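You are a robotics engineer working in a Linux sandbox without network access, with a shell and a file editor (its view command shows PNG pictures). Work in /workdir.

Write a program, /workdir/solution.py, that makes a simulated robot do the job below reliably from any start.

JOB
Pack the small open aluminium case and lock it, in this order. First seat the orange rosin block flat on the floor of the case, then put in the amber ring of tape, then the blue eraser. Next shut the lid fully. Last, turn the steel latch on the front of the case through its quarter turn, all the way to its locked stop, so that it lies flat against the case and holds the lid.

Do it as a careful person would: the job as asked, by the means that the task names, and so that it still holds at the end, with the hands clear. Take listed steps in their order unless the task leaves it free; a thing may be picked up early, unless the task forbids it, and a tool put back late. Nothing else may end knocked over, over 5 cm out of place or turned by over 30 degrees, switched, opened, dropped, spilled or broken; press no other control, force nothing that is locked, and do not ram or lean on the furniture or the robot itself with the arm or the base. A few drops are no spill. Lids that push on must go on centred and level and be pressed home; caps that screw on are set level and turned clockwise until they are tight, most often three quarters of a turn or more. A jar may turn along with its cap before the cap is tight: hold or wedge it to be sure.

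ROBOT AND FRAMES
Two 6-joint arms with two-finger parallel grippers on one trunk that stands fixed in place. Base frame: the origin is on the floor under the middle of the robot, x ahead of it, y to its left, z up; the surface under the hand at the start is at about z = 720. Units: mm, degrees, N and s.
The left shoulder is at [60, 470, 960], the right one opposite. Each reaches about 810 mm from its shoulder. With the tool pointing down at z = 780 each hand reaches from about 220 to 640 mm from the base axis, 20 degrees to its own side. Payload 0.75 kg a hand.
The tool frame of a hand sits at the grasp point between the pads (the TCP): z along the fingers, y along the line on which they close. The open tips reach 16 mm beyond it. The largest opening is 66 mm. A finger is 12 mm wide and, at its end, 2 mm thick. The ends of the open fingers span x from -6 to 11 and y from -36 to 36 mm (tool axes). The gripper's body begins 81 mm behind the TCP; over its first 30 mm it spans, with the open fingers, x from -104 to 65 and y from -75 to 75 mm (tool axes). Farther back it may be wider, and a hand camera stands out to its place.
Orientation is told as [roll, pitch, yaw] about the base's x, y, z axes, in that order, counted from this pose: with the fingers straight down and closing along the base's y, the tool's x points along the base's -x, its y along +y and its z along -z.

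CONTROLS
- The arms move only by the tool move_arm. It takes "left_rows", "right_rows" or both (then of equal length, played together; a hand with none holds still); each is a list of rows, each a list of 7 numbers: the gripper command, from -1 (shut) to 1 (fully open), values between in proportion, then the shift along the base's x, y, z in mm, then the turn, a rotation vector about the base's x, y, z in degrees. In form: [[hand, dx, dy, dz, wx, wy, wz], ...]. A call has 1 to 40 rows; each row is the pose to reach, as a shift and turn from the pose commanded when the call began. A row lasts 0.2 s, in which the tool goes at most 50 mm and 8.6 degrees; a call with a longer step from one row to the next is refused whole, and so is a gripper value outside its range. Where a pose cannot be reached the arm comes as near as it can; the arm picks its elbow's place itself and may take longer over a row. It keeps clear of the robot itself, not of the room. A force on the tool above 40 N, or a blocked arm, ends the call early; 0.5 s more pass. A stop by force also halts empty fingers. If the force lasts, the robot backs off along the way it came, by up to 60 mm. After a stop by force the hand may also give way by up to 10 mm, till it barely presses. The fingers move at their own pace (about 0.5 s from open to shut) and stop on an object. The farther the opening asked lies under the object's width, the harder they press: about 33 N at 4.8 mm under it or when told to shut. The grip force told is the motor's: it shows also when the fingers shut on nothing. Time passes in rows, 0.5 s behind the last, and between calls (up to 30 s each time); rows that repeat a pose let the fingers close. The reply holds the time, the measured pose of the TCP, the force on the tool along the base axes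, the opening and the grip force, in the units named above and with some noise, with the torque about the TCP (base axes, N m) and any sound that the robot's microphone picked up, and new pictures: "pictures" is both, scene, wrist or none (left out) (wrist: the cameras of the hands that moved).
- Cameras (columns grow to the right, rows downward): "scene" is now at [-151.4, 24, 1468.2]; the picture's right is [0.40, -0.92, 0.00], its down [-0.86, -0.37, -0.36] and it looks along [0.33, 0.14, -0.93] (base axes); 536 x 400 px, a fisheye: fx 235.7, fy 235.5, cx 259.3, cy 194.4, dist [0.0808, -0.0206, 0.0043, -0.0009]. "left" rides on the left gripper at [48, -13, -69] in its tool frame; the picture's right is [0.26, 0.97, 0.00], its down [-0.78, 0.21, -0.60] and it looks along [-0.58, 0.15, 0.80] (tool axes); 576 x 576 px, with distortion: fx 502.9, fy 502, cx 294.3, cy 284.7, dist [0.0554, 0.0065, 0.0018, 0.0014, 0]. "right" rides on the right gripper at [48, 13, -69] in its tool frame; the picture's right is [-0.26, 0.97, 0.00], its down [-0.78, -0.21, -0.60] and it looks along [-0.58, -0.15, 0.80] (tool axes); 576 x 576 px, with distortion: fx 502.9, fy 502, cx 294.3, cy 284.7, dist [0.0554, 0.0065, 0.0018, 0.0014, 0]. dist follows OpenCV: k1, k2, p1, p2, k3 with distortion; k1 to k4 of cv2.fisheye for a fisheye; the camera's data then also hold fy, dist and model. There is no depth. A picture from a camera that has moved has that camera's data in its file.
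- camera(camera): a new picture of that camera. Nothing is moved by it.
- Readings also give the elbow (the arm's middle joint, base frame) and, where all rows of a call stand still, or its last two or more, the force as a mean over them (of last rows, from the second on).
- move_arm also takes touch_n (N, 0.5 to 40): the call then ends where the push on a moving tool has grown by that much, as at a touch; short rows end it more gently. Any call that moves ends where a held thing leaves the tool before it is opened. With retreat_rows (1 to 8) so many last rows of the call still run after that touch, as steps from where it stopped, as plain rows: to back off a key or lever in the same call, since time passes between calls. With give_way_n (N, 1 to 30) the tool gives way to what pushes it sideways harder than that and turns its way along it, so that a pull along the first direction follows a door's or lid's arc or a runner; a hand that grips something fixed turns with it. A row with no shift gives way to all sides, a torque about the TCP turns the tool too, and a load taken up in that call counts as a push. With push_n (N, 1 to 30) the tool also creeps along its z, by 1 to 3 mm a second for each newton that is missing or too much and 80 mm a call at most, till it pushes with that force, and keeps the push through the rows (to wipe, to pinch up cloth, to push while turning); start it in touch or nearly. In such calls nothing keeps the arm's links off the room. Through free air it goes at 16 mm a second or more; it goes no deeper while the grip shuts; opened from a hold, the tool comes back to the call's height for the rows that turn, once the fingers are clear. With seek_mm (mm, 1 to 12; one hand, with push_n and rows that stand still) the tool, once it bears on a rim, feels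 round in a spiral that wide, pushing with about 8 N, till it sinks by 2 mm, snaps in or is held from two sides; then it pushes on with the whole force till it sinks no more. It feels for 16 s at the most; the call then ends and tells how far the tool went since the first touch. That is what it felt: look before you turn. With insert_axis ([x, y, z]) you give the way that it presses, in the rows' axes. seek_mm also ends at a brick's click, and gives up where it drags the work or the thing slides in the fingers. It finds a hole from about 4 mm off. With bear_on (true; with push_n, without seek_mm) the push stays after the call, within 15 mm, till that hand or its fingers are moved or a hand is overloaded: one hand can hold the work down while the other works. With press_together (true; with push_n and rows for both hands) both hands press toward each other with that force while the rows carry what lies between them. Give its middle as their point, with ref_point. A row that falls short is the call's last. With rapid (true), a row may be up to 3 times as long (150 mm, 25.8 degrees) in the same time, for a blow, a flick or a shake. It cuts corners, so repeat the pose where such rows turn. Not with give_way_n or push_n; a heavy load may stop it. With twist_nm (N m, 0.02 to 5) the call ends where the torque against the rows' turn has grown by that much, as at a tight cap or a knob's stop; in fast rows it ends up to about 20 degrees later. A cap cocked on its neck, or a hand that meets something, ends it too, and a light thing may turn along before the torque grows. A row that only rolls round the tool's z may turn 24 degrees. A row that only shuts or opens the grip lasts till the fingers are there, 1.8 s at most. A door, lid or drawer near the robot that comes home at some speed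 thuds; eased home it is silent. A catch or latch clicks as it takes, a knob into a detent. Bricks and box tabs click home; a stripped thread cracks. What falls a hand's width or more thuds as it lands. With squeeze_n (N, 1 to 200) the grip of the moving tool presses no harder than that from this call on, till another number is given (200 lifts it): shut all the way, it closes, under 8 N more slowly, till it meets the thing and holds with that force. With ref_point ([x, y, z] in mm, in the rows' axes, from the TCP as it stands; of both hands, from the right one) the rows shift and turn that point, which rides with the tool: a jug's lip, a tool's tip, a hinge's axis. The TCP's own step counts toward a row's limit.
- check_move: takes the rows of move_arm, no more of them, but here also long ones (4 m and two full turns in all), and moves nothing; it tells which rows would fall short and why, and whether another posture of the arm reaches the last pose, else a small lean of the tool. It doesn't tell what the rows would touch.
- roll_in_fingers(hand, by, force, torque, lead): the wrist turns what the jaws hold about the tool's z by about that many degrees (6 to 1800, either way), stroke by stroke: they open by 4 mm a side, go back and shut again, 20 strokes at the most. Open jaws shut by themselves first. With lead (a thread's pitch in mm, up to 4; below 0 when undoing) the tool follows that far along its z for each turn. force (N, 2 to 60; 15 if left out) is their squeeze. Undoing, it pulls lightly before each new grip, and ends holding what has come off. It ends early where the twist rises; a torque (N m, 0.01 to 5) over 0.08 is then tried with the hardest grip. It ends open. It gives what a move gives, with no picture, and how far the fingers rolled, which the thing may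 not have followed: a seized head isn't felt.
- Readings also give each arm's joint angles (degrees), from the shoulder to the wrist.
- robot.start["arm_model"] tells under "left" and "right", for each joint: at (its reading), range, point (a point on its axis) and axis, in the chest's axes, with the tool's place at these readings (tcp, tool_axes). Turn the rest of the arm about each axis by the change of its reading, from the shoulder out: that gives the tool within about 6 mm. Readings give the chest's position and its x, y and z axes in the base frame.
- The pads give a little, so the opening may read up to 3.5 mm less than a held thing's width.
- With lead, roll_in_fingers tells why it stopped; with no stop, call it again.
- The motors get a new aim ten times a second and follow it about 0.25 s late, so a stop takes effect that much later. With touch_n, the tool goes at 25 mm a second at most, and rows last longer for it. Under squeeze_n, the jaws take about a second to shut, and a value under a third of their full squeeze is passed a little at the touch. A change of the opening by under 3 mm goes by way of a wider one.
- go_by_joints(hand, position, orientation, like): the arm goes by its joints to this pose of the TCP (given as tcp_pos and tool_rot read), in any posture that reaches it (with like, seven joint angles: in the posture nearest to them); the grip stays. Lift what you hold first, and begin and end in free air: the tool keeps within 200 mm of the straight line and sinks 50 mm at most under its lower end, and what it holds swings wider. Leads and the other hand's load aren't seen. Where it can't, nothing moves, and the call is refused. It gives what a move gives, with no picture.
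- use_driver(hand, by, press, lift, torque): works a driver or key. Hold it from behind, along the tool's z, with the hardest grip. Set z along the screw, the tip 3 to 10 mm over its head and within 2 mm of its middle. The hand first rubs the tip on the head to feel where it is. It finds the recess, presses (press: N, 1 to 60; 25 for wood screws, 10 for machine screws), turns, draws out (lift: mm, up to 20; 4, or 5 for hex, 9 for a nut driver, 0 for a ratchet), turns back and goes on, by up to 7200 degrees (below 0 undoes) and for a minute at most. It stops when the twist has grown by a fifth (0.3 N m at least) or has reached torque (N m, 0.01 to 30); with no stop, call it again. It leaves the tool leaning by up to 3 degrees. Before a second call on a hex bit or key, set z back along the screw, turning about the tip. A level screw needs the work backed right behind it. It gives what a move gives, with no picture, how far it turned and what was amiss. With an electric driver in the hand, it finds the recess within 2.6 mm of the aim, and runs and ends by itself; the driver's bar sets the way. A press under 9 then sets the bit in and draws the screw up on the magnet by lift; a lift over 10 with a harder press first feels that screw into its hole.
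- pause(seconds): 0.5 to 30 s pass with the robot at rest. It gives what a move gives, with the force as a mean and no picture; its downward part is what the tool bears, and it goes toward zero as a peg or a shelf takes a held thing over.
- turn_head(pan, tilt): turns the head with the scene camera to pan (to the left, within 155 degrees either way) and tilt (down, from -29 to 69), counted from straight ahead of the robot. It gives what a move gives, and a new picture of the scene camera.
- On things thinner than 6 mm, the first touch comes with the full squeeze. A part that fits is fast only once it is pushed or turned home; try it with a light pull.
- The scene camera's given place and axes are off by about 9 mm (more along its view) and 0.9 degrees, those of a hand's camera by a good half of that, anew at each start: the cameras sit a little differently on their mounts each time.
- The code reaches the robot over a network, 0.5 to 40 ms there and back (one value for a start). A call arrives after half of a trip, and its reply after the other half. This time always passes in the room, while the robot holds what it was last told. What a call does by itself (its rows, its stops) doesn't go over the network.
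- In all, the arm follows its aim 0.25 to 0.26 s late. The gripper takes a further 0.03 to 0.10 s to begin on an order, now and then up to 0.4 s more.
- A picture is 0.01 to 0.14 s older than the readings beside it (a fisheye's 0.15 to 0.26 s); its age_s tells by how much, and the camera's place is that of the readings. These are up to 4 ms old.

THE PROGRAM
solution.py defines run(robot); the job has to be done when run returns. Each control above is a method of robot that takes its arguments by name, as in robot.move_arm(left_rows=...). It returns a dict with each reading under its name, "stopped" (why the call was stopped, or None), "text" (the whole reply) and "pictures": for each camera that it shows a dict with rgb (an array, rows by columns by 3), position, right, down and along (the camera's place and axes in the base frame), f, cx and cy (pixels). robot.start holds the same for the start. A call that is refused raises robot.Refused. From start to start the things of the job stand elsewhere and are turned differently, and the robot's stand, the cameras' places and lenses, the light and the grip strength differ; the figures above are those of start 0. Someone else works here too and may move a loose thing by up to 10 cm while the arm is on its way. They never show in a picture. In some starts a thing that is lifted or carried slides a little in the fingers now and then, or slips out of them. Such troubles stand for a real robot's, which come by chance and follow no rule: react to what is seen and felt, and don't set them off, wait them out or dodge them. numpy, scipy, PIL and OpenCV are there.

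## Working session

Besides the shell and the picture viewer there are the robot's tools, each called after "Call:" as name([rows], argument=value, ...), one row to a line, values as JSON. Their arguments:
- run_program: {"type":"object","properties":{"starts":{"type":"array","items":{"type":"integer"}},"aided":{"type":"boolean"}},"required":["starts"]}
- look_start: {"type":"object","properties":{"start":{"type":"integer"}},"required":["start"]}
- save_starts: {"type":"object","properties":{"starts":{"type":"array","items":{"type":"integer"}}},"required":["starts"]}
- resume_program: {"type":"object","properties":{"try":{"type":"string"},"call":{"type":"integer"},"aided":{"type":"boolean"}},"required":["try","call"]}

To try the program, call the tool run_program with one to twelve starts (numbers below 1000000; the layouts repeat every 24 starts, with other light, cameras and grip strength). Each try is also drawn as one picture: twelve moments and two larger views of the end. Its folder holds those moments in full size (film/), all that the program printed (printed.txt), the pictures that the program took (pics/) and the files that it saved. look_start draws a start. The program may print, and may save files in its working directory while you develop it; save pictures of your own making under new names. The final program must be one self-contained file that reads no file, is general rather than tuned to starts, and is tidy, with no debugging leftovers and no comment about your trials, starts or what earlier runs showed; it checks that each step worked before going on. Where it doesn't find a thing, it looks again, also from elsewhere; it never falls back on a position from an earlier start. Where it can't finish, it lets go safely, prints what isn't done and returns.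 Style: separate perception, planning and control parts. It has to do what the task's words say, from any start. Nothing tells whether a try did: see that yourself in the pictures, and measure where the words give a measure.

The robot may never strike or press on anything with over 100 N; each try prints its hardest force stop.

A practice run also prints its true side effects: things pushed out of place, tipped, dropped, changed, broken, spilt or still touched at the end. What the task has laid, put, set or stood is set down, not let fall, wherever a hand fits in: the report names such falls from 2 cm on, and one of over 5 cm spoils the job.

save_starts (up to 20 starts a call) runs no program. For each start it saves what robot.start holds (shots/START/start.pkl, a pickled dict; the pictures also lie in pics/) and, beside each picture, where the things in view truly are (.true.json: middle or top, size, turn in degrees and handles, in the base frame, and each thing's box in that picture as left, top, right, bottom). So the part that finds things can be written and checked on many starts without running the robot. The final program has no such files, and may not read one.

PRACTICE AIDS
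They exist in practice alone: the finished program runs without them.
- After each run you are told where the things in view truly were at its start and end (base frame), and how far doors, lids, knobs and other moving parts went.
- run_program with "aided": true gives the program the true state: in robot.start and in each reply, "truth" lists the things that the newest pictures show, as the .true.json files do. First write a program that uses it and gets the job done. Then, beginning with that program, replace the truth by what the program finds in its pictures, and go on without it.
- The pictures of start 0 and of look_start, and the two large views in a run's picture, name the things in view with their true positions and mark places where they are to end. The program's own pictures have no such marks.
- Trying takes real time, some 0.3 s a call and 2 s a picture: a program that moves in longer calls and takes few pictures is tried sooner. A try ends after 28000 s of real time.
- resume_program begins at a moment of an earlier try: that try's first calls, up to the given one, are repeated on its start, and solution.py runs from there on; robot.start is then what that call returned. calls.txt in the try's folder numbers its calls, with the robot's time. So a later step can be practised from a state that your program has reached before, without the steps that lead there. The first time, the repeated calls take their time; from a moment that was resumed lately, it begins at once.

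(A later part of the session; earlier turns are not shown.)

```bash
cd /workdir && cat src/k_plan.py
```

```text
# ======================================================================================
# Planning
# ======================================================================================

JOINT_LOW = np.array([-120.0, -60.0, 28.0, -168.0, 18.0, -168.0])
JOINT_HIGH = np.array([120.0, 68.5, 160.0, 168.0, 122.0, 168.0])
PLATFORM = Box(Pose(), (-400, -700, 770), (177, 700, 858))  # what the arms stand on
HAND_BODY = np.concatenate([Box(Pose(), low, high).surface(14.0) for low, high in (
    ((-20, -78, -90), (25, 78, -65)),  # finger rail
    ((-104, -21, -130), (-57, 21, -93)),  # block on the back of the hand
    ((25, -24, -85), (65, 24, -63)),  # camera
    ((-34, -32, -225), (30, 32, -90)))])  # wrist
BODY_MARGIN = 4.0
ROOMY = 7.0  # more clearance than this gains nothing
GRIP_HEIGHT = {ROSIN: 7.5, TAPE: 5.5, ERASER: 3.2}


def between(a, b, share):
    return Pose(a.p + (b.p - a.p) * share, rot_vec(turn_of(b.R @ a.R.T) * share) @ a.R)


def straight_poses(poses, step=12.0):
    fine = []
    for a, b in zip(poses, poses[1:]):
        count = 1 + int(max(norm(b.p - a.p), 2 * norm(turn_of(b.R @ a.R.T))) / step)
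        fine += [between(a, b, (i + 1) / count) for i in range(count)]
    return fine


def tool_axes(along, closing):
    """Tool axes whose fingers point along one direction and close nearest to another."""
    z = unit(along)
    y = unit(closing - z * np.dot(closing, z))
    return np.array([np.cross(y, z), y, z]).T


def raised(tool, tip_z):
    return tool.shifted(UP * max(0.0, tip_z - tool(TIP)[2]))


def top_side(thing, pose):
    return pose(thing.hull)[:, 2].max()


def underside(thing, pose):
    return pose(thing.hull)[:, 2].min()


@functools.lru_cache(maxsize=None)
def finger_points(opening):
    points = []
    for side in (1, -1):
        sections = finger_hull(side, opening).reshape(-1, 4, 3)
        sections = np.concatenate([sections, (sections[:, :2] + sections[:, 2:]) / 2], axis=1)
        for a, b, count in zip(sections, sections[1:], (16, 4, 3)):
            points += list(np.linspace(a, b, count))
    return np.concatenate(points)


@functools.lru_cache(maxsize=None)
def thing_points(thing):
    return thing.hull[::3] if thing.bore else Box(Pose(), -thing.half, thing.half).surface(6.0)


def case_boxes(case, lid_angle, latch_angle=LATCH_OPEN):
    """The walls, corner posts, lid and latch; a part whose angle is None is left out."""
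    (x, y), boxes = CASE_HALF, []
    for s in (1, -1):
        boxes += [Box(case, (s * x, -y, 0), (s * (x - CASE_WALL), y, CASE_RIM)),
                  Box(case, (-x, s * y, 0), (x, s * (y - CASE_WALL), CASE_RIM))]
        boxes += [Box(case, (s * x, t * y, 0), (s * (x - 11), t * (y - 11), CASE_RIM))
                  for t in (1, -1)]
    if lid_angle is not None:
        boxes.append(Box(case @ lid_frame(lid_angle), (-x - 4, -y, CASE_RIM),
                         (x, y, CASE_RIM + LID_THICKNESS + 8)))
    if latch_angle is not None:
        boxes.append(Box(case @ latch_frame(latch_angle), (-46, -10, 20), (-38, 10, 64)))
    return boxes


def whole_hand(tool):
    return Box(tool, (-104, -78, -230), (65, 78, 16))


class Space:
    """Tells how much room a hand, and what it may hold, has among obstacles."""

    def __init__(self, obstacles, opening, load=None):
        self.obstacles = obstacles
        near = [finger_points(round(opening))]
        if load is not None:
            thing, in_hand = load
            near.append(in_hand(thing_points(thing)))
        self.points = np.concatenate([HAND_BODY] + near)
        self.margin = BODY_MARGIN * (np.arange(len(self.points)) < len(HAND_BODY))

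    def clearances(self, tools):
        """The room at each pose, told up to 25 mm."""
        points = np.array([tool(self.points) for tool in tools])
        room = np.minimum(25.0, points[:, :len(HAND_BODY), 2].min(axis=1) - TABLE_Z - BODY_MARGIN)
        middle = points[len(points) // 2]
        spread = norm(points - middle).max(axis=0) + self.margin
        for box in self.obstacles:
            near = box.distance(middle) - spread < room.max()
            if near.any():
                room = np.minimum(room, (box.distance(points[:, near]) - self.margin[near]).min(1))
        return room

    def along(self, *tools):
        return self.clearances([tools[0]] + straight_poses(tools, 6.0)).min()


def reachable(arm, *tools):
    """Whether the arm can take these poses.  The robot keeps clear of its platform by its
    own readings, so both the true and the read pose have to."""
    for tool in tools:
        q = inverse(arm.hand, tool) - arm.offset
        if (q < JOINT_LOW).any() or (q > JOINT_HIGH).any():
            return False
        outline = np.concatenate([HAND_BODY, finger_points(round(FULL_OPENING))[::5]])
        if min(PLATFORM.distance(pose(outline)).min() for pose in (tool, forward(arm.hand, q))) < 4:
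            return False
    return True


def strain(arm, tool):
    """A small cost for postures with a twisted wrist or a stretched elbow."""
    q = inverse(arm.hand, tool)
    return (abs(q[3]) + abs(q[5] - 45)) / 120 + max(0.0, 60 - q[2]) / 20


def plan_route(arm, goal, space):
    """Joint waypoints to a pose: direct, or else over the things in between."""
    def lifted(tool, tip_z):
        return np.clip(inverse(arm.hand, raised(tool, tip_z)), JOINT_LOW + arm.offset,
                       JOINT_HIGH + arm.offset)

    routes = []
    for height in (None, 65, 100, 170, 230):
        vias = [] if height is None else [lifted(t, TABLE_Z + height) for t in (arm.tool, goal)]
        route = [arm.q] + vias + [inverse(arm.hand, goal)]
        tools = [forward(arm.hand, q) for a, b in zip(route, route[1:])
                 for q in np.linspace(a, b, 3 + int(np.abs(b - a).max() / 1.5))]
        room = space.clearances(tools)
        room = np.minimum(room, [PLATFORM.distance(t(space.points)).min() + 8 for t in tools])
        lack = min(15.0, room[0] - 0.5, room[-1] - 0.5) - room.min()
        if lack <= 0:
            return route[1:]
        routes.append((room.min(), route[1:]))
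    return best_first(routes)[0][1]


def plan_view(arm, target, attitudes, space):
    """A pose whose camera aims at a point: the first that works of the attitudes, each
    (lean, yaw toward the other arm's side, distance)."""
    mount = nominal_mount(arm.hand).shifted(arm.mount_shift)
    for lean, yaw, distance in attitudes:
        R = leaning(lean, -SIDE[arm.hand] * yaw)
        through = unit(np.array([0.0, 0.0, 3.0]) - mount.p)
        tool = Pose(target - R @ (mount.p + distance * through), R)
        if reachable(arm, tool) and space.along(tool) > 15:
            return tool
    return None


def grasp_on(thing, lean, offset):
    """The tool's pose in the thing's frame."""
    return tool_at([offset, 0, GRIP_HEIGHT[thing] - thing.half[2]], leaning(lean))


def release_opening(thing):
    return thing.size[1] + 6.0


@dataclass
class Seat:
    """Where the middle of a thing's underside is to rest, in the case's frame, and how far
    to the sides it may be."""
    point: np.ndarray
    play: float


def plan_placing(arm, case, thing, in_hand, seat):
    """(score, tool pose) that sets a held thing on its seat, as level and as clear of the
    walls as the arm's reach allows; None if there is none."""
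    space = Space(case_boxes(case, LID_OPEN, None), release_opening(thing), (thing, in_hand))
    side, best = SIDE[arm.hand], None
    shifts = seat.play * np.array([[x, y, 0] for x in (-1, -0.5, 0, 0.5, 1)
                                   for y in (-1, -0.5, 0, 0.5, 1)])
    attitudes = sorted((0.02 * roll ** 2 + 0.03 * pitch ** 2 + 0.02 * yaw, roll, pitch, yaw)
                       for roll in (0, 4, 8, 11, 14) for pitch in (0, -5, 5, -10, 10)
                       for yaw in (0, 7, 14))
    for cost, roll, pitch, yaw in attitudes:
        if best is not None and ROOMY - cost <= best[0]:
            break
        posed = Pose(R=rot_z(-side * yaw) @ rot_x(-side * roll) @ rot_y(pitch))
        posed = posed.shifted(seat.point - UP * underside(thing, posed))
        if not reachable(arm, case @ posed @ in_hand.inverse()):
            continue
        tools = [case @ posed.shifted(shift) @ in_hand.inverse() for shift in shifts]
        room = space.clearances(tools)
        scores = np.minimum(room, ROOMY) - cost - 0.6 * norm(shifts) / seat.play
        for i in np.argsort(-scores)[:4]:
            if (room[i] > 1.5 and (best is None or scores[i] > best[0])
                    and reachable(arm, tools[i], over_rim(tools[i], thing, in_hand))):
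                best = scores[i], tools[i]
    return best


def plan_resting(arm, thing, in_hand, obstacles):
    """A tool pose that lays a held thing on a free spot of the table, where it is easy to take
    anew; None if there is none."""
    space, side = Space(obstacles, FULL_OPENING, (thing, in_hand)), SIDE[arm.hand]
    for yaw, x, y in itertools.product((20, 50, -10), (330, 280, 380), (210, 270, 150, 330)):
        posed = Pose([x, side * y, TABLE_Z + thing.half[2]], rot_z(-side * yaw))
        tool = posed @ in_hand.inverse()
        above = tool.shifted(30 * UP)
        if reachable(arm, above, tool) and space.along(above, tool) > 15:
            return tool
    return None


def over_rim(tool, thing, in_hand):
    return tool.shifted(UP * (TABLE_Z + CASE_RIM + 11 - underside(thing, tool @ in_hand)))


@dataclass
class Pick:
    """How a thing is taken: the way down, the opening on it, the way up and how it is held."""
    arm: object
    above: Pose
    grasp: Pose
    opening: float
    way_up: list
    in_hand: Pose

    @property
    def near(self):
        return between(self.grasp, self.above, 0.33)

    def moved(self, change):
        return Pick(self.arm, change @ self.above, change @ self.grasp, self.opening,
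                    [change @ tool for tool in self.way_up], self.in_hand)


def ways_to_take(arm, thing, pose, grasp, obstacles):
    """(score, Pick) for each way round in which a grasp fits on the thing where it lies.
    The grasp may be a little askew: the closing fingers turn the thing straight."""
    turns = (range(0, 360, 15), (0,)) if thing.bore else ((0, 180), (0, -7, 7, -14, 14))
    for turn, askew in itertools.product(*turns):
        tool = pose @ Pose(R=rot_z(turn + askew)) @ grasp
        above = tool @ Pose([9, 0, -58])
        if not reachable(arm, tool, above):
            continue
        room, opening = max((min(Space(obstacles, thing.size[1] + slack).along(above, tool),
                                 slack / 2, ROOMY), thing.size[1] + slack) for slack in (18, 11, 7))
        if room < 1.5 or Space(obstacles, FULL_OPENING).along(above) < 5:
            continue
        loaded = Space(obstacles, thing.size[1], (thing, grasp.inverse()))
        back = -unit(tool.R[:, 2] * [1, 1, 0])
        for slide in (0, 12, 24, -12, -24):
            way_up = [tool.shifted(slide * back + UP * z) for z in (2, 32)][slide == 0:]
            if loaded.along(*way_up) > 3 and loaded.along(tool, *way_up) > min(
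                    3.0, loaded.along(tool) - 2.5) and reachable(arm, *way_up):
                yield (room - strain(arm, tool) - 0.25 * abs(askew) - 0.03 * abs(slide),
                       Pick(arm, above, tool, opening, way_up, grasp.inverse()))
                break


def plan_pick(arms, case, thing, pose, seat, obstacles):
    """The best Pick whose grip also serves to set the thing on its seat, if one is given;
    None if there is none."""
    best = (-np.inf, None)
    leans = (20, 15, 26, 32, 9) if seat else (0, 10, 20, 30, 40, -10, -20, -30)
    for arm, lean, offset in itertools.product(arms, leans, (0,) if thing.bore else (0, 6, -6)):
        grasp = grasp_on(thing, lean, offset)
        picks = best_first(ways_to_take(arm, thing, pose, grasp, obstacles))
        cost = 0.1 * abs(offset) + 0.02 * abs(lean) + norm(arm.tool.p - pose.p) / 200
        if picks and picks[0][0] + ROOMY - cost > best[0]:
            placing = plan_placing(arm, case, thing, grasp.inverse(), seat) if seat else (ROOMY,)
            if placing is not None and picks[0][0] + placing[0] - cost > best[0]:
                best = picks[0][0] + placing[0] - cost, picks[0][1]
    return best[1]


FORK_OPENING = 54.0


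def plan_lid_swing(hand, case, angle):
    """Tool poses that fork the lid's side between the open fingers, lead it down around its
    hinge and draw the lower finger out from under it."""
    s = SIDE[hand]

    def fork(at_angle, outside):
        lid = case @ lid_frame(at_angle)
        R = tool_axes(case.R @ [0.1, -0.9 * s, -0.42], -s * lid.R[:, 2])
        lower_tip = lid([-24.0, s * (CASE_HALF[1] - 14 + outside), CASE_RIM - 7])
        return tool_at(lower_tip - s * R[:, 1] * FORK_OPENING / 2, R)

    swing = [fork(a, 0) for a in np.linspace(angle, 15, 2 + int(angle / 8))]
    return [fork(angle, 50), *swing, fork(15, 55).shifted(8 * UP)]


def plan_lid_press(hand, case, angle):
    """Tool poses with which the shut fingers press a lid that stands ajar home."""
    spot = np.array([-31.0, 38.0 * SIDE[hand], CASE_RIM + LID_THICKNESS])
    R = case.R @ leaning(25, -40 * SIDE[hand])
    return [tool_at(case(tip), R) for tip in (lid_frame(angle)(spot + 30 * UP),
                                              lid_frame(angle)(spot), spot - 2 * UP)]


def plan_latch(arm, case, obstacles):
    """Tool poses with which the shut fingers get under the latch and sweep it up against
    the case; None if the arm has no room for it."""
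    tips = [(x, 0, z) for x, z in ((-100, 70), (-96, 10), (-83, 9), (-76, 21), (-70, 32),
                                   (-62, 41), (-54, 46))]
    space, options = Space(obstacles, 0), []
    for lean, yaw in itertools.product((48, 44, 40), (0, 15, 30)):
        R = case.R @ leaning(lean, -SIDE[arm.hand] * yaw)
        tools = [tool_at(case(tip), R) for tip in tips]
        if reachable(arm, *tools) and space.along(*tools[:-1]) > 2:
            options.append((0.5 * lean - 0.2 * yaw - 2 * strain(arm, tools[-1]), tools))
    return best_first(options)[0][1] if options else None
```

```bash
cd /workdir && cat src/c_fingers.py src/d_case.py src/e_things.py src/f_calibrate.py
```

```text
def outline_mask(view, points):
    """The pixels covered by the convex hull of points in the tool frame."""
    mask = np.zeros(view.valid.shape, np.uint8)
    pixels = np.rint(np.clip(view.project(points), -2e4, 2e4)).astype(np.int32)
    return cv2.fillConvexPoly(mask, cv2.convexHull(pixels), 1) > 0


def grown(mask, radius):
    disc = cv2.getStructuringElement(cv2.MORPH_ELLIPSE, (2 * radius + 1, 2 * radius + 1))
    return cv2.dilate(mask.astype(np.uint8), disc) > 0


def clear_of_fingers(view):
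    fingers = [outline_mask(view, finger_hull(side, view.opening)) for side in (1, -1)]
    return view.valid & ~grown(fingers[0] | fingers[1], 6)


def measure_mount(view):
    """How far the camera sits off its nominal place, from the dark finger ends in its picture.
    Returns the share of their outline that was found and the shift in the tool frame."""
    segments = []
    for s in (1, -1):
        inner = s * (view.opening / 2 + 0.1)
        near, far = np.array([7.4, inner, 16.1]), np.array([-2.4, inner, 15.9])
        outer = near + [0, s * 1.65, 0]
        segments += [(outer, outer + 14 * np.array([0.205, s * 0.426, -1]), [1, 0, 0]),
                     (near, far, [0, -s, 0]),
                     (far, far + 20 * np.array([-0.356, s * 0.098, -1]), [0, -s, 0])]
    edges = Edges(segments, 1.0)
    depths = [Pose(view.mount.R[:, 2] * d) for d in range(-16, 17, 2)]
    pose = search_edges(view, edges, depths, view.valid, 72, 4)[0][1]
    pose, on_edge = fit_edges(view, edges, pose, view.valid, lambda p: turn_of(p.R) / 0.05)
    return on_edge.mean(), view.mount.p - nominal_mount(view.hand).p - pose.p


def mirrored(segments):
    flip = np.array([1, -1, 1])
    return segments + [(a * flip, b * flip, None if bright is None else bright * flip)
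                       for a, b, bright in segments]


def placed(frame, segments):
    return [(frame(a), frame(b), None if bright is None else frame.R @ bright)
            for a, b, bright in segments]


FRONT_EDGES = mirrored([((-37.3, 17, 10.1), (-37.3, 42, 10.1), (0, 0, -1)),
                        ((-38.0, 17, 41.0), (-38.0, 36, 41.0), (0, 0, 1)),
                        ((-37.8, 43.5, 11), (-37.8, 43.5, 35), (0, 1, 0)),
                        ((-39.4, 13.9, 17), (-39.4, 13.9, 39), (0, -1, 0))])
RIM_EDGES = mirrored([((-34.9, 0, 49.8), (-34.9, 38, 49.8), (-1, 0, 0)),
                      ((-37.9, 16, 49.4), (-37.9, 36, 49.4), (1, 0, 1)),
                      ((38.1, 0, 49.4), (38.1, 42, 49.4), None),
                      ((-22, 51.0, 49.6), (22, 51.0, 49.6), (0, 1, 0)),
                      ((-28, 54.2, 49.5), (28, 54.2, 49.5), (0, -1, 0)),
                      ((35.0, 0, 40.7), (35.0, 36, 40.7), (0, 0, 1))])
LID_RIM_EDGES = mirrored([((-28, 54.0, 50.6), (28, 54.0, 50.6), None),
                          ((37.9, 20, 50.9), (37.9, 42, 50.9), None),
                          ((-35.0, 18, 51.1), (-35.0, 38, 51.1), None),
                          ((35.2, 0, 50.6), (35.2, 38, 50.6), None)])
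LID_OUTSIDE_EDGES = mirrored([((-38.0, 16, 67.6), (-38.0, 42, 67.6), (0, 0, 1)),
                              ((-38.0, 16, 58.3), (-38.0, 42, 58.3), (0, 0, -1)),
                              ((-37.8, 43.5, 59), (-37.8, 43.5, 67), (0, 1, 0)),
                              ((-27.2, 18, 82.0), (-27.2, 40, 82.0), (-1, 0, 0)),
                              ((26.0, 0, 82.0), (26.0, 20, 82.0), (1, 0, 0)),
                              ((-24, 43.3, 82.0), (15, 43.3, 82.0), (0, 1, 0))])
LATCH_BARS = np.array([[(-42.3, y, z) for y in range(-5, 6, 2)] for z in (40.0, 58.1)])
CASE_SEEN = 0.62  # share of the edges


def lid_segments(angle):
    return placed(lid_frame(angle), LID_OUTSIDE_EDGES if angle < 30 else LID_RIM_EDGES)


def case_edges(lid_angle):
    """The edges that show from the front; with None, those that show whatever the lid does."""
    if lid_angle is None:
        return Edges(FRONT_EDGES, 2.0)
    return Edges(FRONT_EDGES + RIM_EDGES * (lid_angle > 70) + lid_segments(lid_angle), 3.0)


def fit_case(view, edges, guess, doubt, usable):
    """The share of its edges found, and the case's pose in the tool frame, searched within
    doubt (mm, degrees) of a guess."""
    middle = Pose(edges.points.mean(axis=0))
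    toward = (guess @ middle).p - view.mount.p
    distance = norm(toward)
    reach = int(view.focal[0] * (doubt[0] / distance + np.radians(doubt[1])))

    def around(pose, depths, turns):
        return [(pose @ middle).nudged(np.append(toward / distance * d, view.mount.R @ turn))
                @ middle.inverse() for d in depths for turn in turns]

    def prior(pose):
        return turn_of(pose.R @ guess.R.T) / 4.0

    rolls = [(0, 0, a) for a in np.linspace(-doubt[1], doubt[1], 1 + 2 * int(doubt[1] / 3))]
    depths = np.linspace(-doubt[0], doubt[0], 1 + 2 * int(doubt[0] / 6))
    rough = search_edges(view, edges, around(guess, depths, rolls), usable, reach, 4)[0][1]
    tilts = np.linspace(-doubt[1], doubt[1], 1 + 2 * int(doubt[1] / 3)) * 0.8
    turns = list(itertools.product(tilts, tilts, (-2, 0, 2)))
    starts = search_edges(view, edges, around(rough, (-6, 0, 6), turns), usable, 10, 2)[:4]
    pose, on_edge = max((fit_edges(view, edges, start, usable, prior, (5, 3, 2))
                         for _, start in starts), key=lambda fit: fit[1].sum())
    return found_share(view, edges, pose, usable, on_edge), pose


def spot_case(view, tool, edges, centre):
    """Searches the table around a point for the case; returns what fit_case returns."""
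    usable, to_tool = clear_of_fingers(view), tool.inverse()
    guesses = [to_tool @ Pose([centre[0] + x, centre[1] + y, TABLE_Z], rot_z(yaw))
               for x in range(-90, 91, 30) for y in (-70, 0, 70) for yaw in range(-24, 25, 6)]
    fits = []
    for _, guess in search_edges(view, edges, guesses, usable, 76, 4)[:3]:
        fits.append(fit_case(view, edges, guess, (24, 6), usable))
        if fits[-1][0] > CASE_SEEN:
            break
    return best_first(fits)[0]


def case_in_place(view, edges, expected, usable):
    """Whether the few edges in a close picture show the case where it is expected."""
    def prior(pose):
        change = expected.inverse() @ pose
        return np.append((change(UP * CASE_RIM) - UP * CASE_RIM) / [2.0, 2.0, 1.0],
                         turn_of(change.R) / 0.5)

    scale = view.scale_at(expected(UP * CASE_RIM))
    starts = [expected @ Pose([x, y, 0]) for x in range(-4, 5, 2) for y in range(-4, 5, 2)]
    start = search_edges(view, edges, starts, usable, 0, int(scale))[0][1]
    pose, on_edge = fit_edges(view, edges, start, usable, prior, scale * np.array([2, 1.4, 1.0]))
    return found_share(view, edges, pose, usable, on_edge, 0.05) > 0.5


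def measure_lid(view, case, usable):
    """The lid's opening angle; case is the case's pose in the tool frame."""
    return max((search_edges(view, Edges(lid_segments(angle), 3.0), [case], usable, 0, 2)[0][0],
                angle) for angle in range(0, int(LID_OPEN) + 1))[1]


def measure_latch(view, case):
    """The latch's opening angle, from its two gleaming cross bars; None if they do not show."""
    grey = view.shade.mean(axis=2)

    def gleam(angle):
        pixels = view.project(case(latch_frame(angle)(LATCH_BARS)))
        across = 0.22 * (pixels[0, -1] - pixels[0, 0])[::-1] * [1, -1]
        beside = np.maximum(sample(grey, pixels + across), sample(grey, pixels - across))
        return (sample(grey, pixels) - beside).mean(axis=1).min()

    strength, angle = max((gleam(angle), angle) for angle in range(-5, int(LATCH_OPEN) + 8))
    return angle if strength > 0.12 else None


THING_SEEN = 0.62  # share of the outline
BLOB_LEVELS = {"orange": (0.9, 1.15, 1.35), "blue": (0.2, 0.55, 0.7), "bright": (4.2, 4.5, 4.8)}


def blobs(mask, least_area=60):
    contours, _ = cv2.findContours(mask.astype(np.uint8), cv2.RETR_EXTERNAL,
                                   cv2.CHAIN_APPROX_SIMPLE)
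    return [cv2.convexHull(c) for c in contours if cv2.contourArea(c) >= least_area]


def tinted(view, colour):
    """A copy of the view whose shade tells how orange, blue or bright each pixel is."""
    log = np.log(cv2.GaussianBlur(view.rgb, (0, 0), 0.9) + 12.0)
    warmth = log[..., 0] - log[..., 2]
    if colour == "blue":
        tint = -warmth
    elif colour == "bright":
        tint = np.clip(log[..., 0], 3.8, 5.1)
    else:
        # A glossy top can glare white: inside an orange border, that counts as orange.
        bordered = np.zeros(warmth.shape, np.uint8)
        for hull in blobs(warmth > 0.95):
            cv2.fillConvexPoly(bordered, hull, 1)
        bordered, brightness = grown(bordered, 5), log.mean(axis=2)
        wood = np.append(brightness[(np.abs(warmth - 0.5) < 0.25) & ~bordered], 4.5)
        glare = np.clip((brightness - np.percentile(wood, 90) - 0.08) / 0.3, 0, 1) * bordered
        tint = np.maximum(np.clip(warmth, 0.5, 1.4), 0.5 + 0.9 * glare)
    view = copy.copy(view)
    view.shade = tint.astype(np.float32)
    return view


def silhouette(view, thing, pose):
    pixels = view.project(pose(thing.hull)).astype(np.float32)
    corners = thing.hull[cv2.convexHull(pixels, returnPoints=False)[:, 0]]
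    return Edges([(a, b, -unit(a + b)) for a, b in zip(corners, np.roll(corners, -1, axis=0))
                  if norm(b - a) > 1.2], 2.0)


def fit_silhouette(view, thing, guesses, usable, prior, reach, least_in_sight):
    """The share of its outline found, and the thing's pose in the tool frame, searched within
    reach (mm) of the guesses."""
    scale = view.scale_at(guesses[0].p)
    stride = max(2, int(1.2 * scale))
    pose = best_first(search_edges(view, silhouette(view, thing, guess), [guess], usable,
                                   int(reach * scale), stride)[0] for guess in guesses)[0][1]
    for snap in (4.0, 2.5, 1.5, 1.0):
        edges = silhouette(view, thing, pose)
        pose, on_edge = fit_edges(view, edges, pose, usable, prior, [max(2.0, snap * scale)])
    return found_share(view, edges, pose, usable, on_edge, least_in_sight), pose


def find_lying(view, tool, thing, base_z, usable, colour=None, least_in_sight=0.95):
    """Looks for a thing that lies flat at about a height.  Returns the share of its outline
    that was found and its pose in the base frame."""
    view, to_tool = tinted(view, colour or thing.colour), tool.inverse()
    eye, height = tool(view.mount.p), base_z + thing.half[2]

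    def prior(pose):
        pose = tool @ pose
        return np.append(np.degrees(pose.R[:2, 2]) / 0.3, (pose.p[2] - height) / 2.0)

    fits, tried = [(0.0, None)], []
    for level in BLOB_LEVELS[colour or thing.colour]:
        for hull in blobs((view.shade > level) & usable):
            ray = tool.R @ view.ray(cv2.minAreaRect(hull)[0])
            middle = eye + ray * (height - eye[2]) / min(ray[2], -0.05)
            face = thing.size[0] * thing.size[1] * view.scale_at(to_tool(middle)) ** 2
            if (not 0.25 < cv2.contourArea(hull) / face < 3.5 or not in_work_area(middle)
                    or any(norm(middle - other) < 5 for other in tried)):
                continue
            tried.append(middle)
            guesses = [to_tool @ Pose(middle, rot_z(yaw))
                       for yaw in ([0] if thing.bore else range(0, 180, 9))]
            share, pose = fit_silhouette(view, thing, guesses, usable, prior, 22.0, least_in_sight)
            fits.append((share, tool @ pose))
    return best_first(fits)[0]


def find_held(view, thing, expected):
    """The share of its outline found and the pose in the tool frame of a thing that the pads
    hold: it may have slid along them or swivelled between them."""
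    def prior(pose):
        return np.append((pose.p - expected.p) / [6.0, 0.5, 6.0],
                         turn_of(pose.R @ expected.R.T) / [1.0, 8.0, 1.0])

    guesses = [expected.nudged(np.array([0, 0, z, 0, pitch, 0]))
               for z in (0, -5, 5) for pitch in (0, -10, 10, -20, 20)]
    return fit_silhouette(tinted(view, thing.colour), thing, guesses, clear_of_fingers(view),
                          prior, 12.0, 0.45)


def outside_of_case(view, case):
    """The pixels that the case's body does not cover; case is its pose in the tool frame."""
    return ~outline_mask(view, Box(case, (*-CASE_HALF, 0), (*CASE_HALF, CASE_RIM)).surface(200))


def inside_of_case(view, case):
    """The pixels that show the inside of the case through its opening."""
    inner = CASE_HALF - CASE_WALL - 1.5
    return outline_mask(view, Box(case, (*-inner, CASE_RIM), (*inner, CASE_RIM)).surface(200))


def find_ring_on(view, case, ring, base_z, usable):
    """Looks in the case for a ring by the edges of its top, which show even on a thing of its
    own colour.  Returns the share of them that was found and its pose in the case's frame."""
    segments = [(rot_z(a) @ point, rot_z(a + 15) @ point, None) for a in range(0, 360, 15)
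                for point in ([ring.half[0], 0, ring.half[2]], [ring.bore / 2, 0, ring.half[2]])]
    edges, to_case = Edges(segments, 3.0), case.inverse()
    height = base_z + ring.half[2]

    def prior(pose):
        pose = to_case @ pose
        return np.append(turn_of(pose.R) / 2.0, (pose.p[2] - height) / 1.5)

    guess = case @ Pose(UP * height)
    scale = view.scale_at(guess.p)
    pose = search_edges(view, edges, [guess], usable, int(32 * scale), 2)[0][1]
    pose, on_edge = fit_edges(view, edges, pose, usable, prior, (4, 3, 2))
    return found_share(view, edges, pose, usable, on_edge), to_case @ pose


def find_in_case(view, tool, case, thing, level, usable):
    """Looks in the case for a thing that rests at about a level above the table.
    Returns what find_lying returns."""
    seen_case = tool.inverse() @ case
    usable = usable & inside_of_case(view, seen_case)
    if not usable.any():
        return 0.0, None
    if thing.bore:
        share, pose = find_ring_on(view, seen_case, thing, level, usable)
        return share, case @ pose
    colour = "bright" if thing.colour == "orange" else thing.colour  # the lining is dark brown
    return find_lying(view, tool, thing, case.p[2] + level, usable, colour, 0.45)


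JOINT_OFFSET_SPREAD = np.array([1.5, 1.0, 1.3, 3.0, 2.5, 2.5])


@dataclass
class Sighting:
    """The case as one hand saw it: the joint angles read and its pose in the tool frame."""
    hand: str
    q: np.ndarray
    case: Pose


def on_table(pose):
    """The upright pose on the table nearest to a measured pose of the case."""
    middle = pose([0, 0, CASE_RIM])
    return Pose([middle[0], middle[1], TABLE_Z], rot_z(pose.yaw))


def stands_upright(pose):
    return pose.tilt < 6 and abs(pose.p[2] - TABLE_Z) < 12


def calibrate(sightings):
    """The joint offsets with which all sightings show one case upright on the table.
    Returns them by hand, the case's pose and each sighting's miss."""
    first = on_table(forward(sightings[0].hand, sightings[0].q) @ sightings[0].case)
    landmark = Pose([0, 0, CASE_RIM])

    def unpack(x):
        case = Pose(first.p + [x[12], x[13], 0], rot_z(first.yaw + x[14]))
        return dict(zip(HANDS, x[:12].reshape(2, 6))), case

    def misses(x):
        offsets, case = unpack(x)
        seen = [forward(s.hand, s.q + offsets[s.hand]) @ s.case @ landmark for s in sightings]
        return np.array([[*(pose.p - case(landmark.p)), *(2.5 * turn_of(pose.R @ case.R.T))]
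                         for pose in seen])

    def residuals(x):
        offsets, _ = unpack(x)
        tip_errors = [forward(hand, q + offsets[hand])(TIP) - forward(hand, q)(TIP)
                      for hand, q in {s.hand: s.q for s in sightings}.items()]
        return np.concatenate([misses(x).ravel(), x[:12] / np.tile(JOINT_OFFSET_SPREAD, 2),
                               np.ravel(tip_errors) / 6.0])

    best = least_squares(residuals, np.zeros(15), loss="soft_l1", f_scale=2.0).x
    return (*unpack(best), norm(misses(best)))
```

```bash
cd /workdir && cat dev/dbg1.py dev/mk.py dev/k1.py dev/ed.py dev/sm.py dev/tr.sh; ls runs | tail -20; ls dev
```

```text
import pickle,inspect,time,traceback
np.set_printoptions(precision=1,suppress=True,linewidth=200)
LOG=[];MOV=[];TR=open('trace.txt','w');J=[None];TRUTH={}
def say(*a): print(*a,file=TR,flush=True)
def where(): return '/'.join([f.function for f in inspect.stack(0)[::-1] if (hasattr(Job,f.function) or f.function in('lower','set_opening')) and f.function not in('look_at','pack')])
_call=Link.call
def _logged(self,control,**a):
    r=_call(self,control,**a);j=J[0]
    st=dict(off={x.hand:x.offset for x in j.arms},mount={x.hand:x.mount_shift for x in j.arms},case=j.case and (j.case.p,j.case.R),where=where(),ctl={x.hand:(x.command,x.heading.copy(),x.bias,x.band,x.command_known) for x in j.arms},load={x.hand:(x.load[0].name,x.load[1].p,x.load[1].R) for x in j.arms if x.load},lid=j.lid_angle,lying={t.name:(p.p,p.R) for t,p in j.lying.items()},packed={t.name:(p.p,p.R) for t,p in j.packed.items()})
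    LOG.append((control,a,{**self.readings,'pictures':r.get('pictures',{}),'truth':r.get('truth',[])},st))
    x=[l for l in r['text'].split('\n') if not l.startswith(('left','right','chest','head pan','time','stops so','pic'))]
    if control=='camera':
        NM={'parts case lid':'lid','parts case latch':'latch','aluminium parts case':'case','rosin block':'rosin','amber tape roll':'tape','blue eraser':'eraser','parts case handle':'handle'}
        now={NM[t['name']]:'%.0f'%(t['now']+.01) if 'now' in t else '%d,%d,%d y%d t%d'%(*t['centre'],t.get('yaw',0),t.get('tilt',0)) for t in r.get('truth',[]) if t['name'] in NM}
        say(len(LOG),'PIC',a['camera'][0],*['%s=%s;'%(k,v) for k,v in now.items() if TRUTH.get(k)!=v]);TRUTH.update(now)
    x=[l for l in x if l!='taken']
    if x or r['stopped']: say(len(LOG),'TEXT',x)
    return r
Link.call=_logged
_follow=Arm.follow
def _f(self,path,*a,**k):
    path=list(path)
    try: _follow(self,path,*a,**k)
    finally:
        g=forward(self.hand,path[-1]);MOV.append((self.hand,where(),self.command,self.heading.copy(),self.q,self.offset,path[-1],a,k,self.load is not None));say(len(LOG),'%.0fs'%self.link.readings['time_s'],self.hand[0],where(),'to',g(TIP),'miss',self.miss(g),'w',self.opening)
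Arm.follow=_f
def _wrapf(name,fmt):
    f=globals()[name]
    def g(*a,**k):
        t=time.process_time();r=f(*a,**k);x=fmt(r,a);x and say('   ',name,*x);return r
    globals()[name]=g
_wrapf('measure_mount',lambda r,a:(r[1],'%.2f'%r[0]))
_wrapf('fit_case',lambda r,a:['%.2f'%r[0]])
_wrapf('calibrate',lambda r,a:(r[1].p,'%.1f'%r[1].yaw,r[2]))
_wrapf('find_lying',lambda r,a:r[0]>.4 and (a[2].name,'%.2f'%r[0],r[1] and r[1].p,r[1] and round(r[1].yaw)))
_wrapf('find_held',lambda r,a:('%.2f'%r[0],r[1].p-a[2].p,turn_of(r[1].R@a[2].R.T)))
_wrapf('find_in_case',lambda r,a:r[0]>.4 and ('%.2f'%r[0],r[1].p))
for n in('measure_lid','measure_latch','case_in_place'): _wrapf(n,lambda r,a:[r])
_wrapf('plan_pick',lambda r,a:[r and (r.arm.hand,'lean %.0f'%(180-r.grasp.tilt),r.opening),a[4] is not None])
_init=Job.__init__
def _i(self,robot): J[0]=self;_init(self,robot)
Job.__init__=_i
_run=run
def _si(self,*a): say('SETBACK',*a);Exception.__init__(self,*a)
Setback.__init__=_si
def run(robot):
    try: _run(robot)
    except Exception: say(traceback.format_exc());print('EXC',traceback.format_exc()[-200:])
    finally: pickle.dump(LOG,open('log.pkl','wb'));pickle.dump(MOV,open('mov.pkl','wb'))
"""mk.py run call script: builds solution.py that restores the job's state of that call"""
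import sys,pickle,glob,numpy as np
run,call,script=sys.argv[1],int(sys.argv[2]),sys.argv[3]
L=pickle.load(open(f'runs/{run}/log.pkl','rb'));st=L[call][3];st['ctl']=L[call-1][3]['ctl']
print(L[call-1][0],L[call-1][3]['where'])
s=''.join(open(f).read() for f in sorted(glob.glob('src/*.py')))
s+=f'''
import pickle
def restore(robot):
    st=pickle.loads({pickle.dumps(st)!r})
    job=Job(robot);job.case=Pose(*st['case']);job.lid_angle=st['lid'];N={{t.name:t for t in THINGS}}
    job.packed={{N[n]:Pose(*v) for n,v in st['packed'].items()}}
    job.lying={{N[n]:Pose(*v) for n,v in st.get('lying',{{}}).items()}}
    for a in job.arms:
        a.offset=st['off'][a.hand];a.mount_shift=st['mount'][a.hand]
        a.command,a.heading,a.bias,a.band,a.command_known=st['ctl'][a.hand]
        if a.hand in st['load']: n,p,R=st['load'][a.hand];a.load=N[n],Pose(p,R)
    return job
'''
open('solution.py','w').write(s+open(script).read()+open('dev/dbg1.py').read())
from common import *
def gap(a,b): return np.append(a.p-b.p,turn_of(a.R@b.R.T))
def jac(h,q):
    a=forward(h,q);return np.array([gap(forward(h,q+d*.1),a)/.1 for d in np.eye(6)]).T
S=[]
for run in sorted(sum((glob.glob(f'runs/{a}*') for a in sys.argv[1:]),[])):
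    if run[5:] in('017_start13','017_start22'): continue
    M=pickle.load(open(run+'/mov.pkl','rb'))
    for h in HANDS:
        s=[]
        for hand,w,cmd,hd,q,off,goal,a,k,load in M:
            if hand==h and (not k.get('touching') or abs(forward(h,q).p[2]-forward(h,goal).p[2])<2.5 and 'lower' in w and 0):
                s.append((cmd,hd,q,off,jac(h,q-off),w))
        S.append((h,s))
X=np.array([[*(c-(q-o)-joint_lag(h,q,hd)),*hd,*gravity_sag(h,q),q[2],k] for k,(h,s) in enumerate(S) for c,hd,q,o,J,w in s]);X=X[X[:,18]>60];print(len(X))
for j in range(6):
    one=np.eye(len(S))[X[:,19].astype(int)]
    A=np.c_[X[:,6+j],X[:,6+j]*abs(X[:,12+j]),X[:,12+j],one];x=np.linalg.lstsq(A,X[:,j],rcond=None)[0]
    B=np.c_[one*X[:,6+j,None],one];y=np.linalg.lstsq(B,X[:,j]-A[:,:3]@x[:3],rcond=None)[0]
    print(j,x[:3],'bias',x[3:].mean().round(2),x[3:].std().round(2),'res',(A@x-X[:,j]).std().round(2),'band sd',y[:len(S)].std().round(2),(B@y+A[:,:3]@x[:3]-X[:,j]).std().round(2))
def sim(sq,qd,q0,pb,qb):
    E=[];B=[]
    for h,s in S:
        x=np.zeros(12);P=np.diag(np.r_[[3.]*3,[.6]*3,[pb]*6]**2);last=None
        for c,hd,q,o,J,w in s:
            p=forward(h,q).p;d=0 if last is None else norm(p-last);last=p
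            P=P+np.diag(np.r_[[q0+qd*d]*3,[(q0+qd*d)/6]*3,[qb*d]*6]**2)
            r=gap(forward(h,c),forward(h,q-o+joint_lag(h,q,hd)+hd*x[6:]).nudged(x))
            H=np.c_[np.eye(6),J*hd];K=P@H.T@np.linalg.inv(H@P@H.T+J@J.T*sq**2+np.eye(6)*.01)
            x=x+K@r;P=P-K@H@P;E.append([*r[:3],d,q[2]])
        B.append(x)
    E=np.array(E);a=E[:,3]<60;b=E[:,4]>60
    return [np.sqrt((E[m,:3]**2).mean(0)) for m in(a&b,~a&b,~b)],np.mean(B,0)
for a in((.15,.004,.2,.1,0),(.15,.002,.1,.1,0),(.15,.008,.4,.1,0),(.1,.004,.2,.1,0),(.15,.004,.2,.1,.0002),(.1,.004,.2,.1,.0004),(.15,.004,.2,.001,0)): print(a,*sim(*a)[0])
print(sim(.15,.004,.2,.1,0)[1])
def sub(p,a,b):
    s=open(p).read();assert s.count(a)==1,(p,a,s.count(a));open(p,'w').write(s.replace(a,b))
def cut(p,a,b,new):
    s=open(p).read();i=s.index(a);j=s.index(b,i) if b else len(s);open(p,'w').write(s[:i]+new+s[j:])
import sys,re,glob,numpy as np
for d in sorted(sum((glob.glob(f'runs/{a}*') for a in sys.argv[1:]),[]),key=lambda x:(x[5:8],int(re.findall(r'start(\d+)',x)[0]))):
    L=open(d+'/trace.txt').read().split('\n');t='\n'.join(L)
    f=lambda p:re.findall(p,t)
    def ms(key):
        m=[np.array(l.split('miss [')[1].split(']')[0].split(),float) for l in L if re.search(key,l) and 'miss [' in l]
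        return np.array(m) if m else np.zeros((1,3))
    held=[l for l in L if 'find_held' in l]
    hs=[float(l.split()[1]) for l in held];hv=[np.array(re.sub(r'[\[\]]',' ',l).split()[2:],float) for l in held]
    ins=[];cur=None
    for l in L:
        if 'let_go' in l: cur=[];ins.append(cur)
        elif re.search('close_in|shut_lid',l): cur=None
        elif cur is not None and 'PIC' in l: cur.append(0)
        elif cur and re.search('find_in_case',l): cur[-1]=max(cur[-1],int(100*float(re.search(r' (\d\.\d\d)',l)[1])))
    print(d[5:].replace('start',''),'mnt',*[x[2:] for x in f(r'mount .*\] (\S+)')],'| case',min(f(r'fit_case (\S+)'),default='')[2:],'cal',max(np.array(f(r'calibrate .*\[(.*)\]')[-1].split(),float)),
      '| held',min(hs,default=0),*(np.abs(hv).max(0)[[0,2,4]] if hv else []),'| take %.1f low %.1f'%(np.abs(ms(r' take to')[:,:2]).max(),np.abs(ms('lower to')[:,:2]).max()),'| in',*['/'.join(map(str,x)) for x in ins],
      '| latch',*f(r'measure_latch (\S+)'),''.join(x[0] for x in f(r'heard: (\w+)')),'| rosin',f(r'rosin=\S+,(\d+) y\S+ (t\d+)')[-1],'case',*['%s,%s,%d'%(a,b,int(c)+90) for a,b,c in f(r'case=(\S+),(\S+),\d+ y(\S+)')])
    for l in L:
        if re.search('SETBACK|Error',l): print('     ',l[:170])
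# tr.sh run from to
awk -v a=$2 -v b=$3 '/^[0-9]/{n=$1} n>=a&&n<=b' runs/$1/trace.txt | sed -E 's/\(the readings are.*//; s/the force on the tool passed its limit/FORCE/; s/ +/ /g; s/\[ /[/g; s/([0-9]{3})\.[0-9]?/\1/g' | grep -v "find_lying .* 0\.[45]" | cut -c1-150
010_start0
011_start0
011_start1
011_start7
012_start0
012_start17
013_start0
014_start1
014_start3
014_start4
014_start8
015_start8
016_start1
017_start10
017_start13
017_start2
017_start22
017_start23
017_start5
017_start6
a1.py
a2.py
a3.py
a4.py
a5.py
a6.py
a7.py
a8.py
c1.py
c2.py
c3.py
common.py
dbg0.py
dbg1.py
e1.py
e2.py
e3.py
e4.py
e5.py
e6.py
e7.py
e8.py
e9.py
ed.py
f1.py
f2.py
f3.py
f4.py
f5.py
f6.py
fits.pkl
g1.py
g2.py
i1.py
i2.py
i3.py
i4.py
k1.py
k2.py
l1.py
l2.py
l3.py
l4.py
mk.py
mont.py
p1.py
p2.py
r1.py
s1.py
s2.py
s3.py
s4.py
s5.py
s6.py
s7.py
s8.py
sm.py
tr.sh
views.pkl
xlib.py
zoom.py
```

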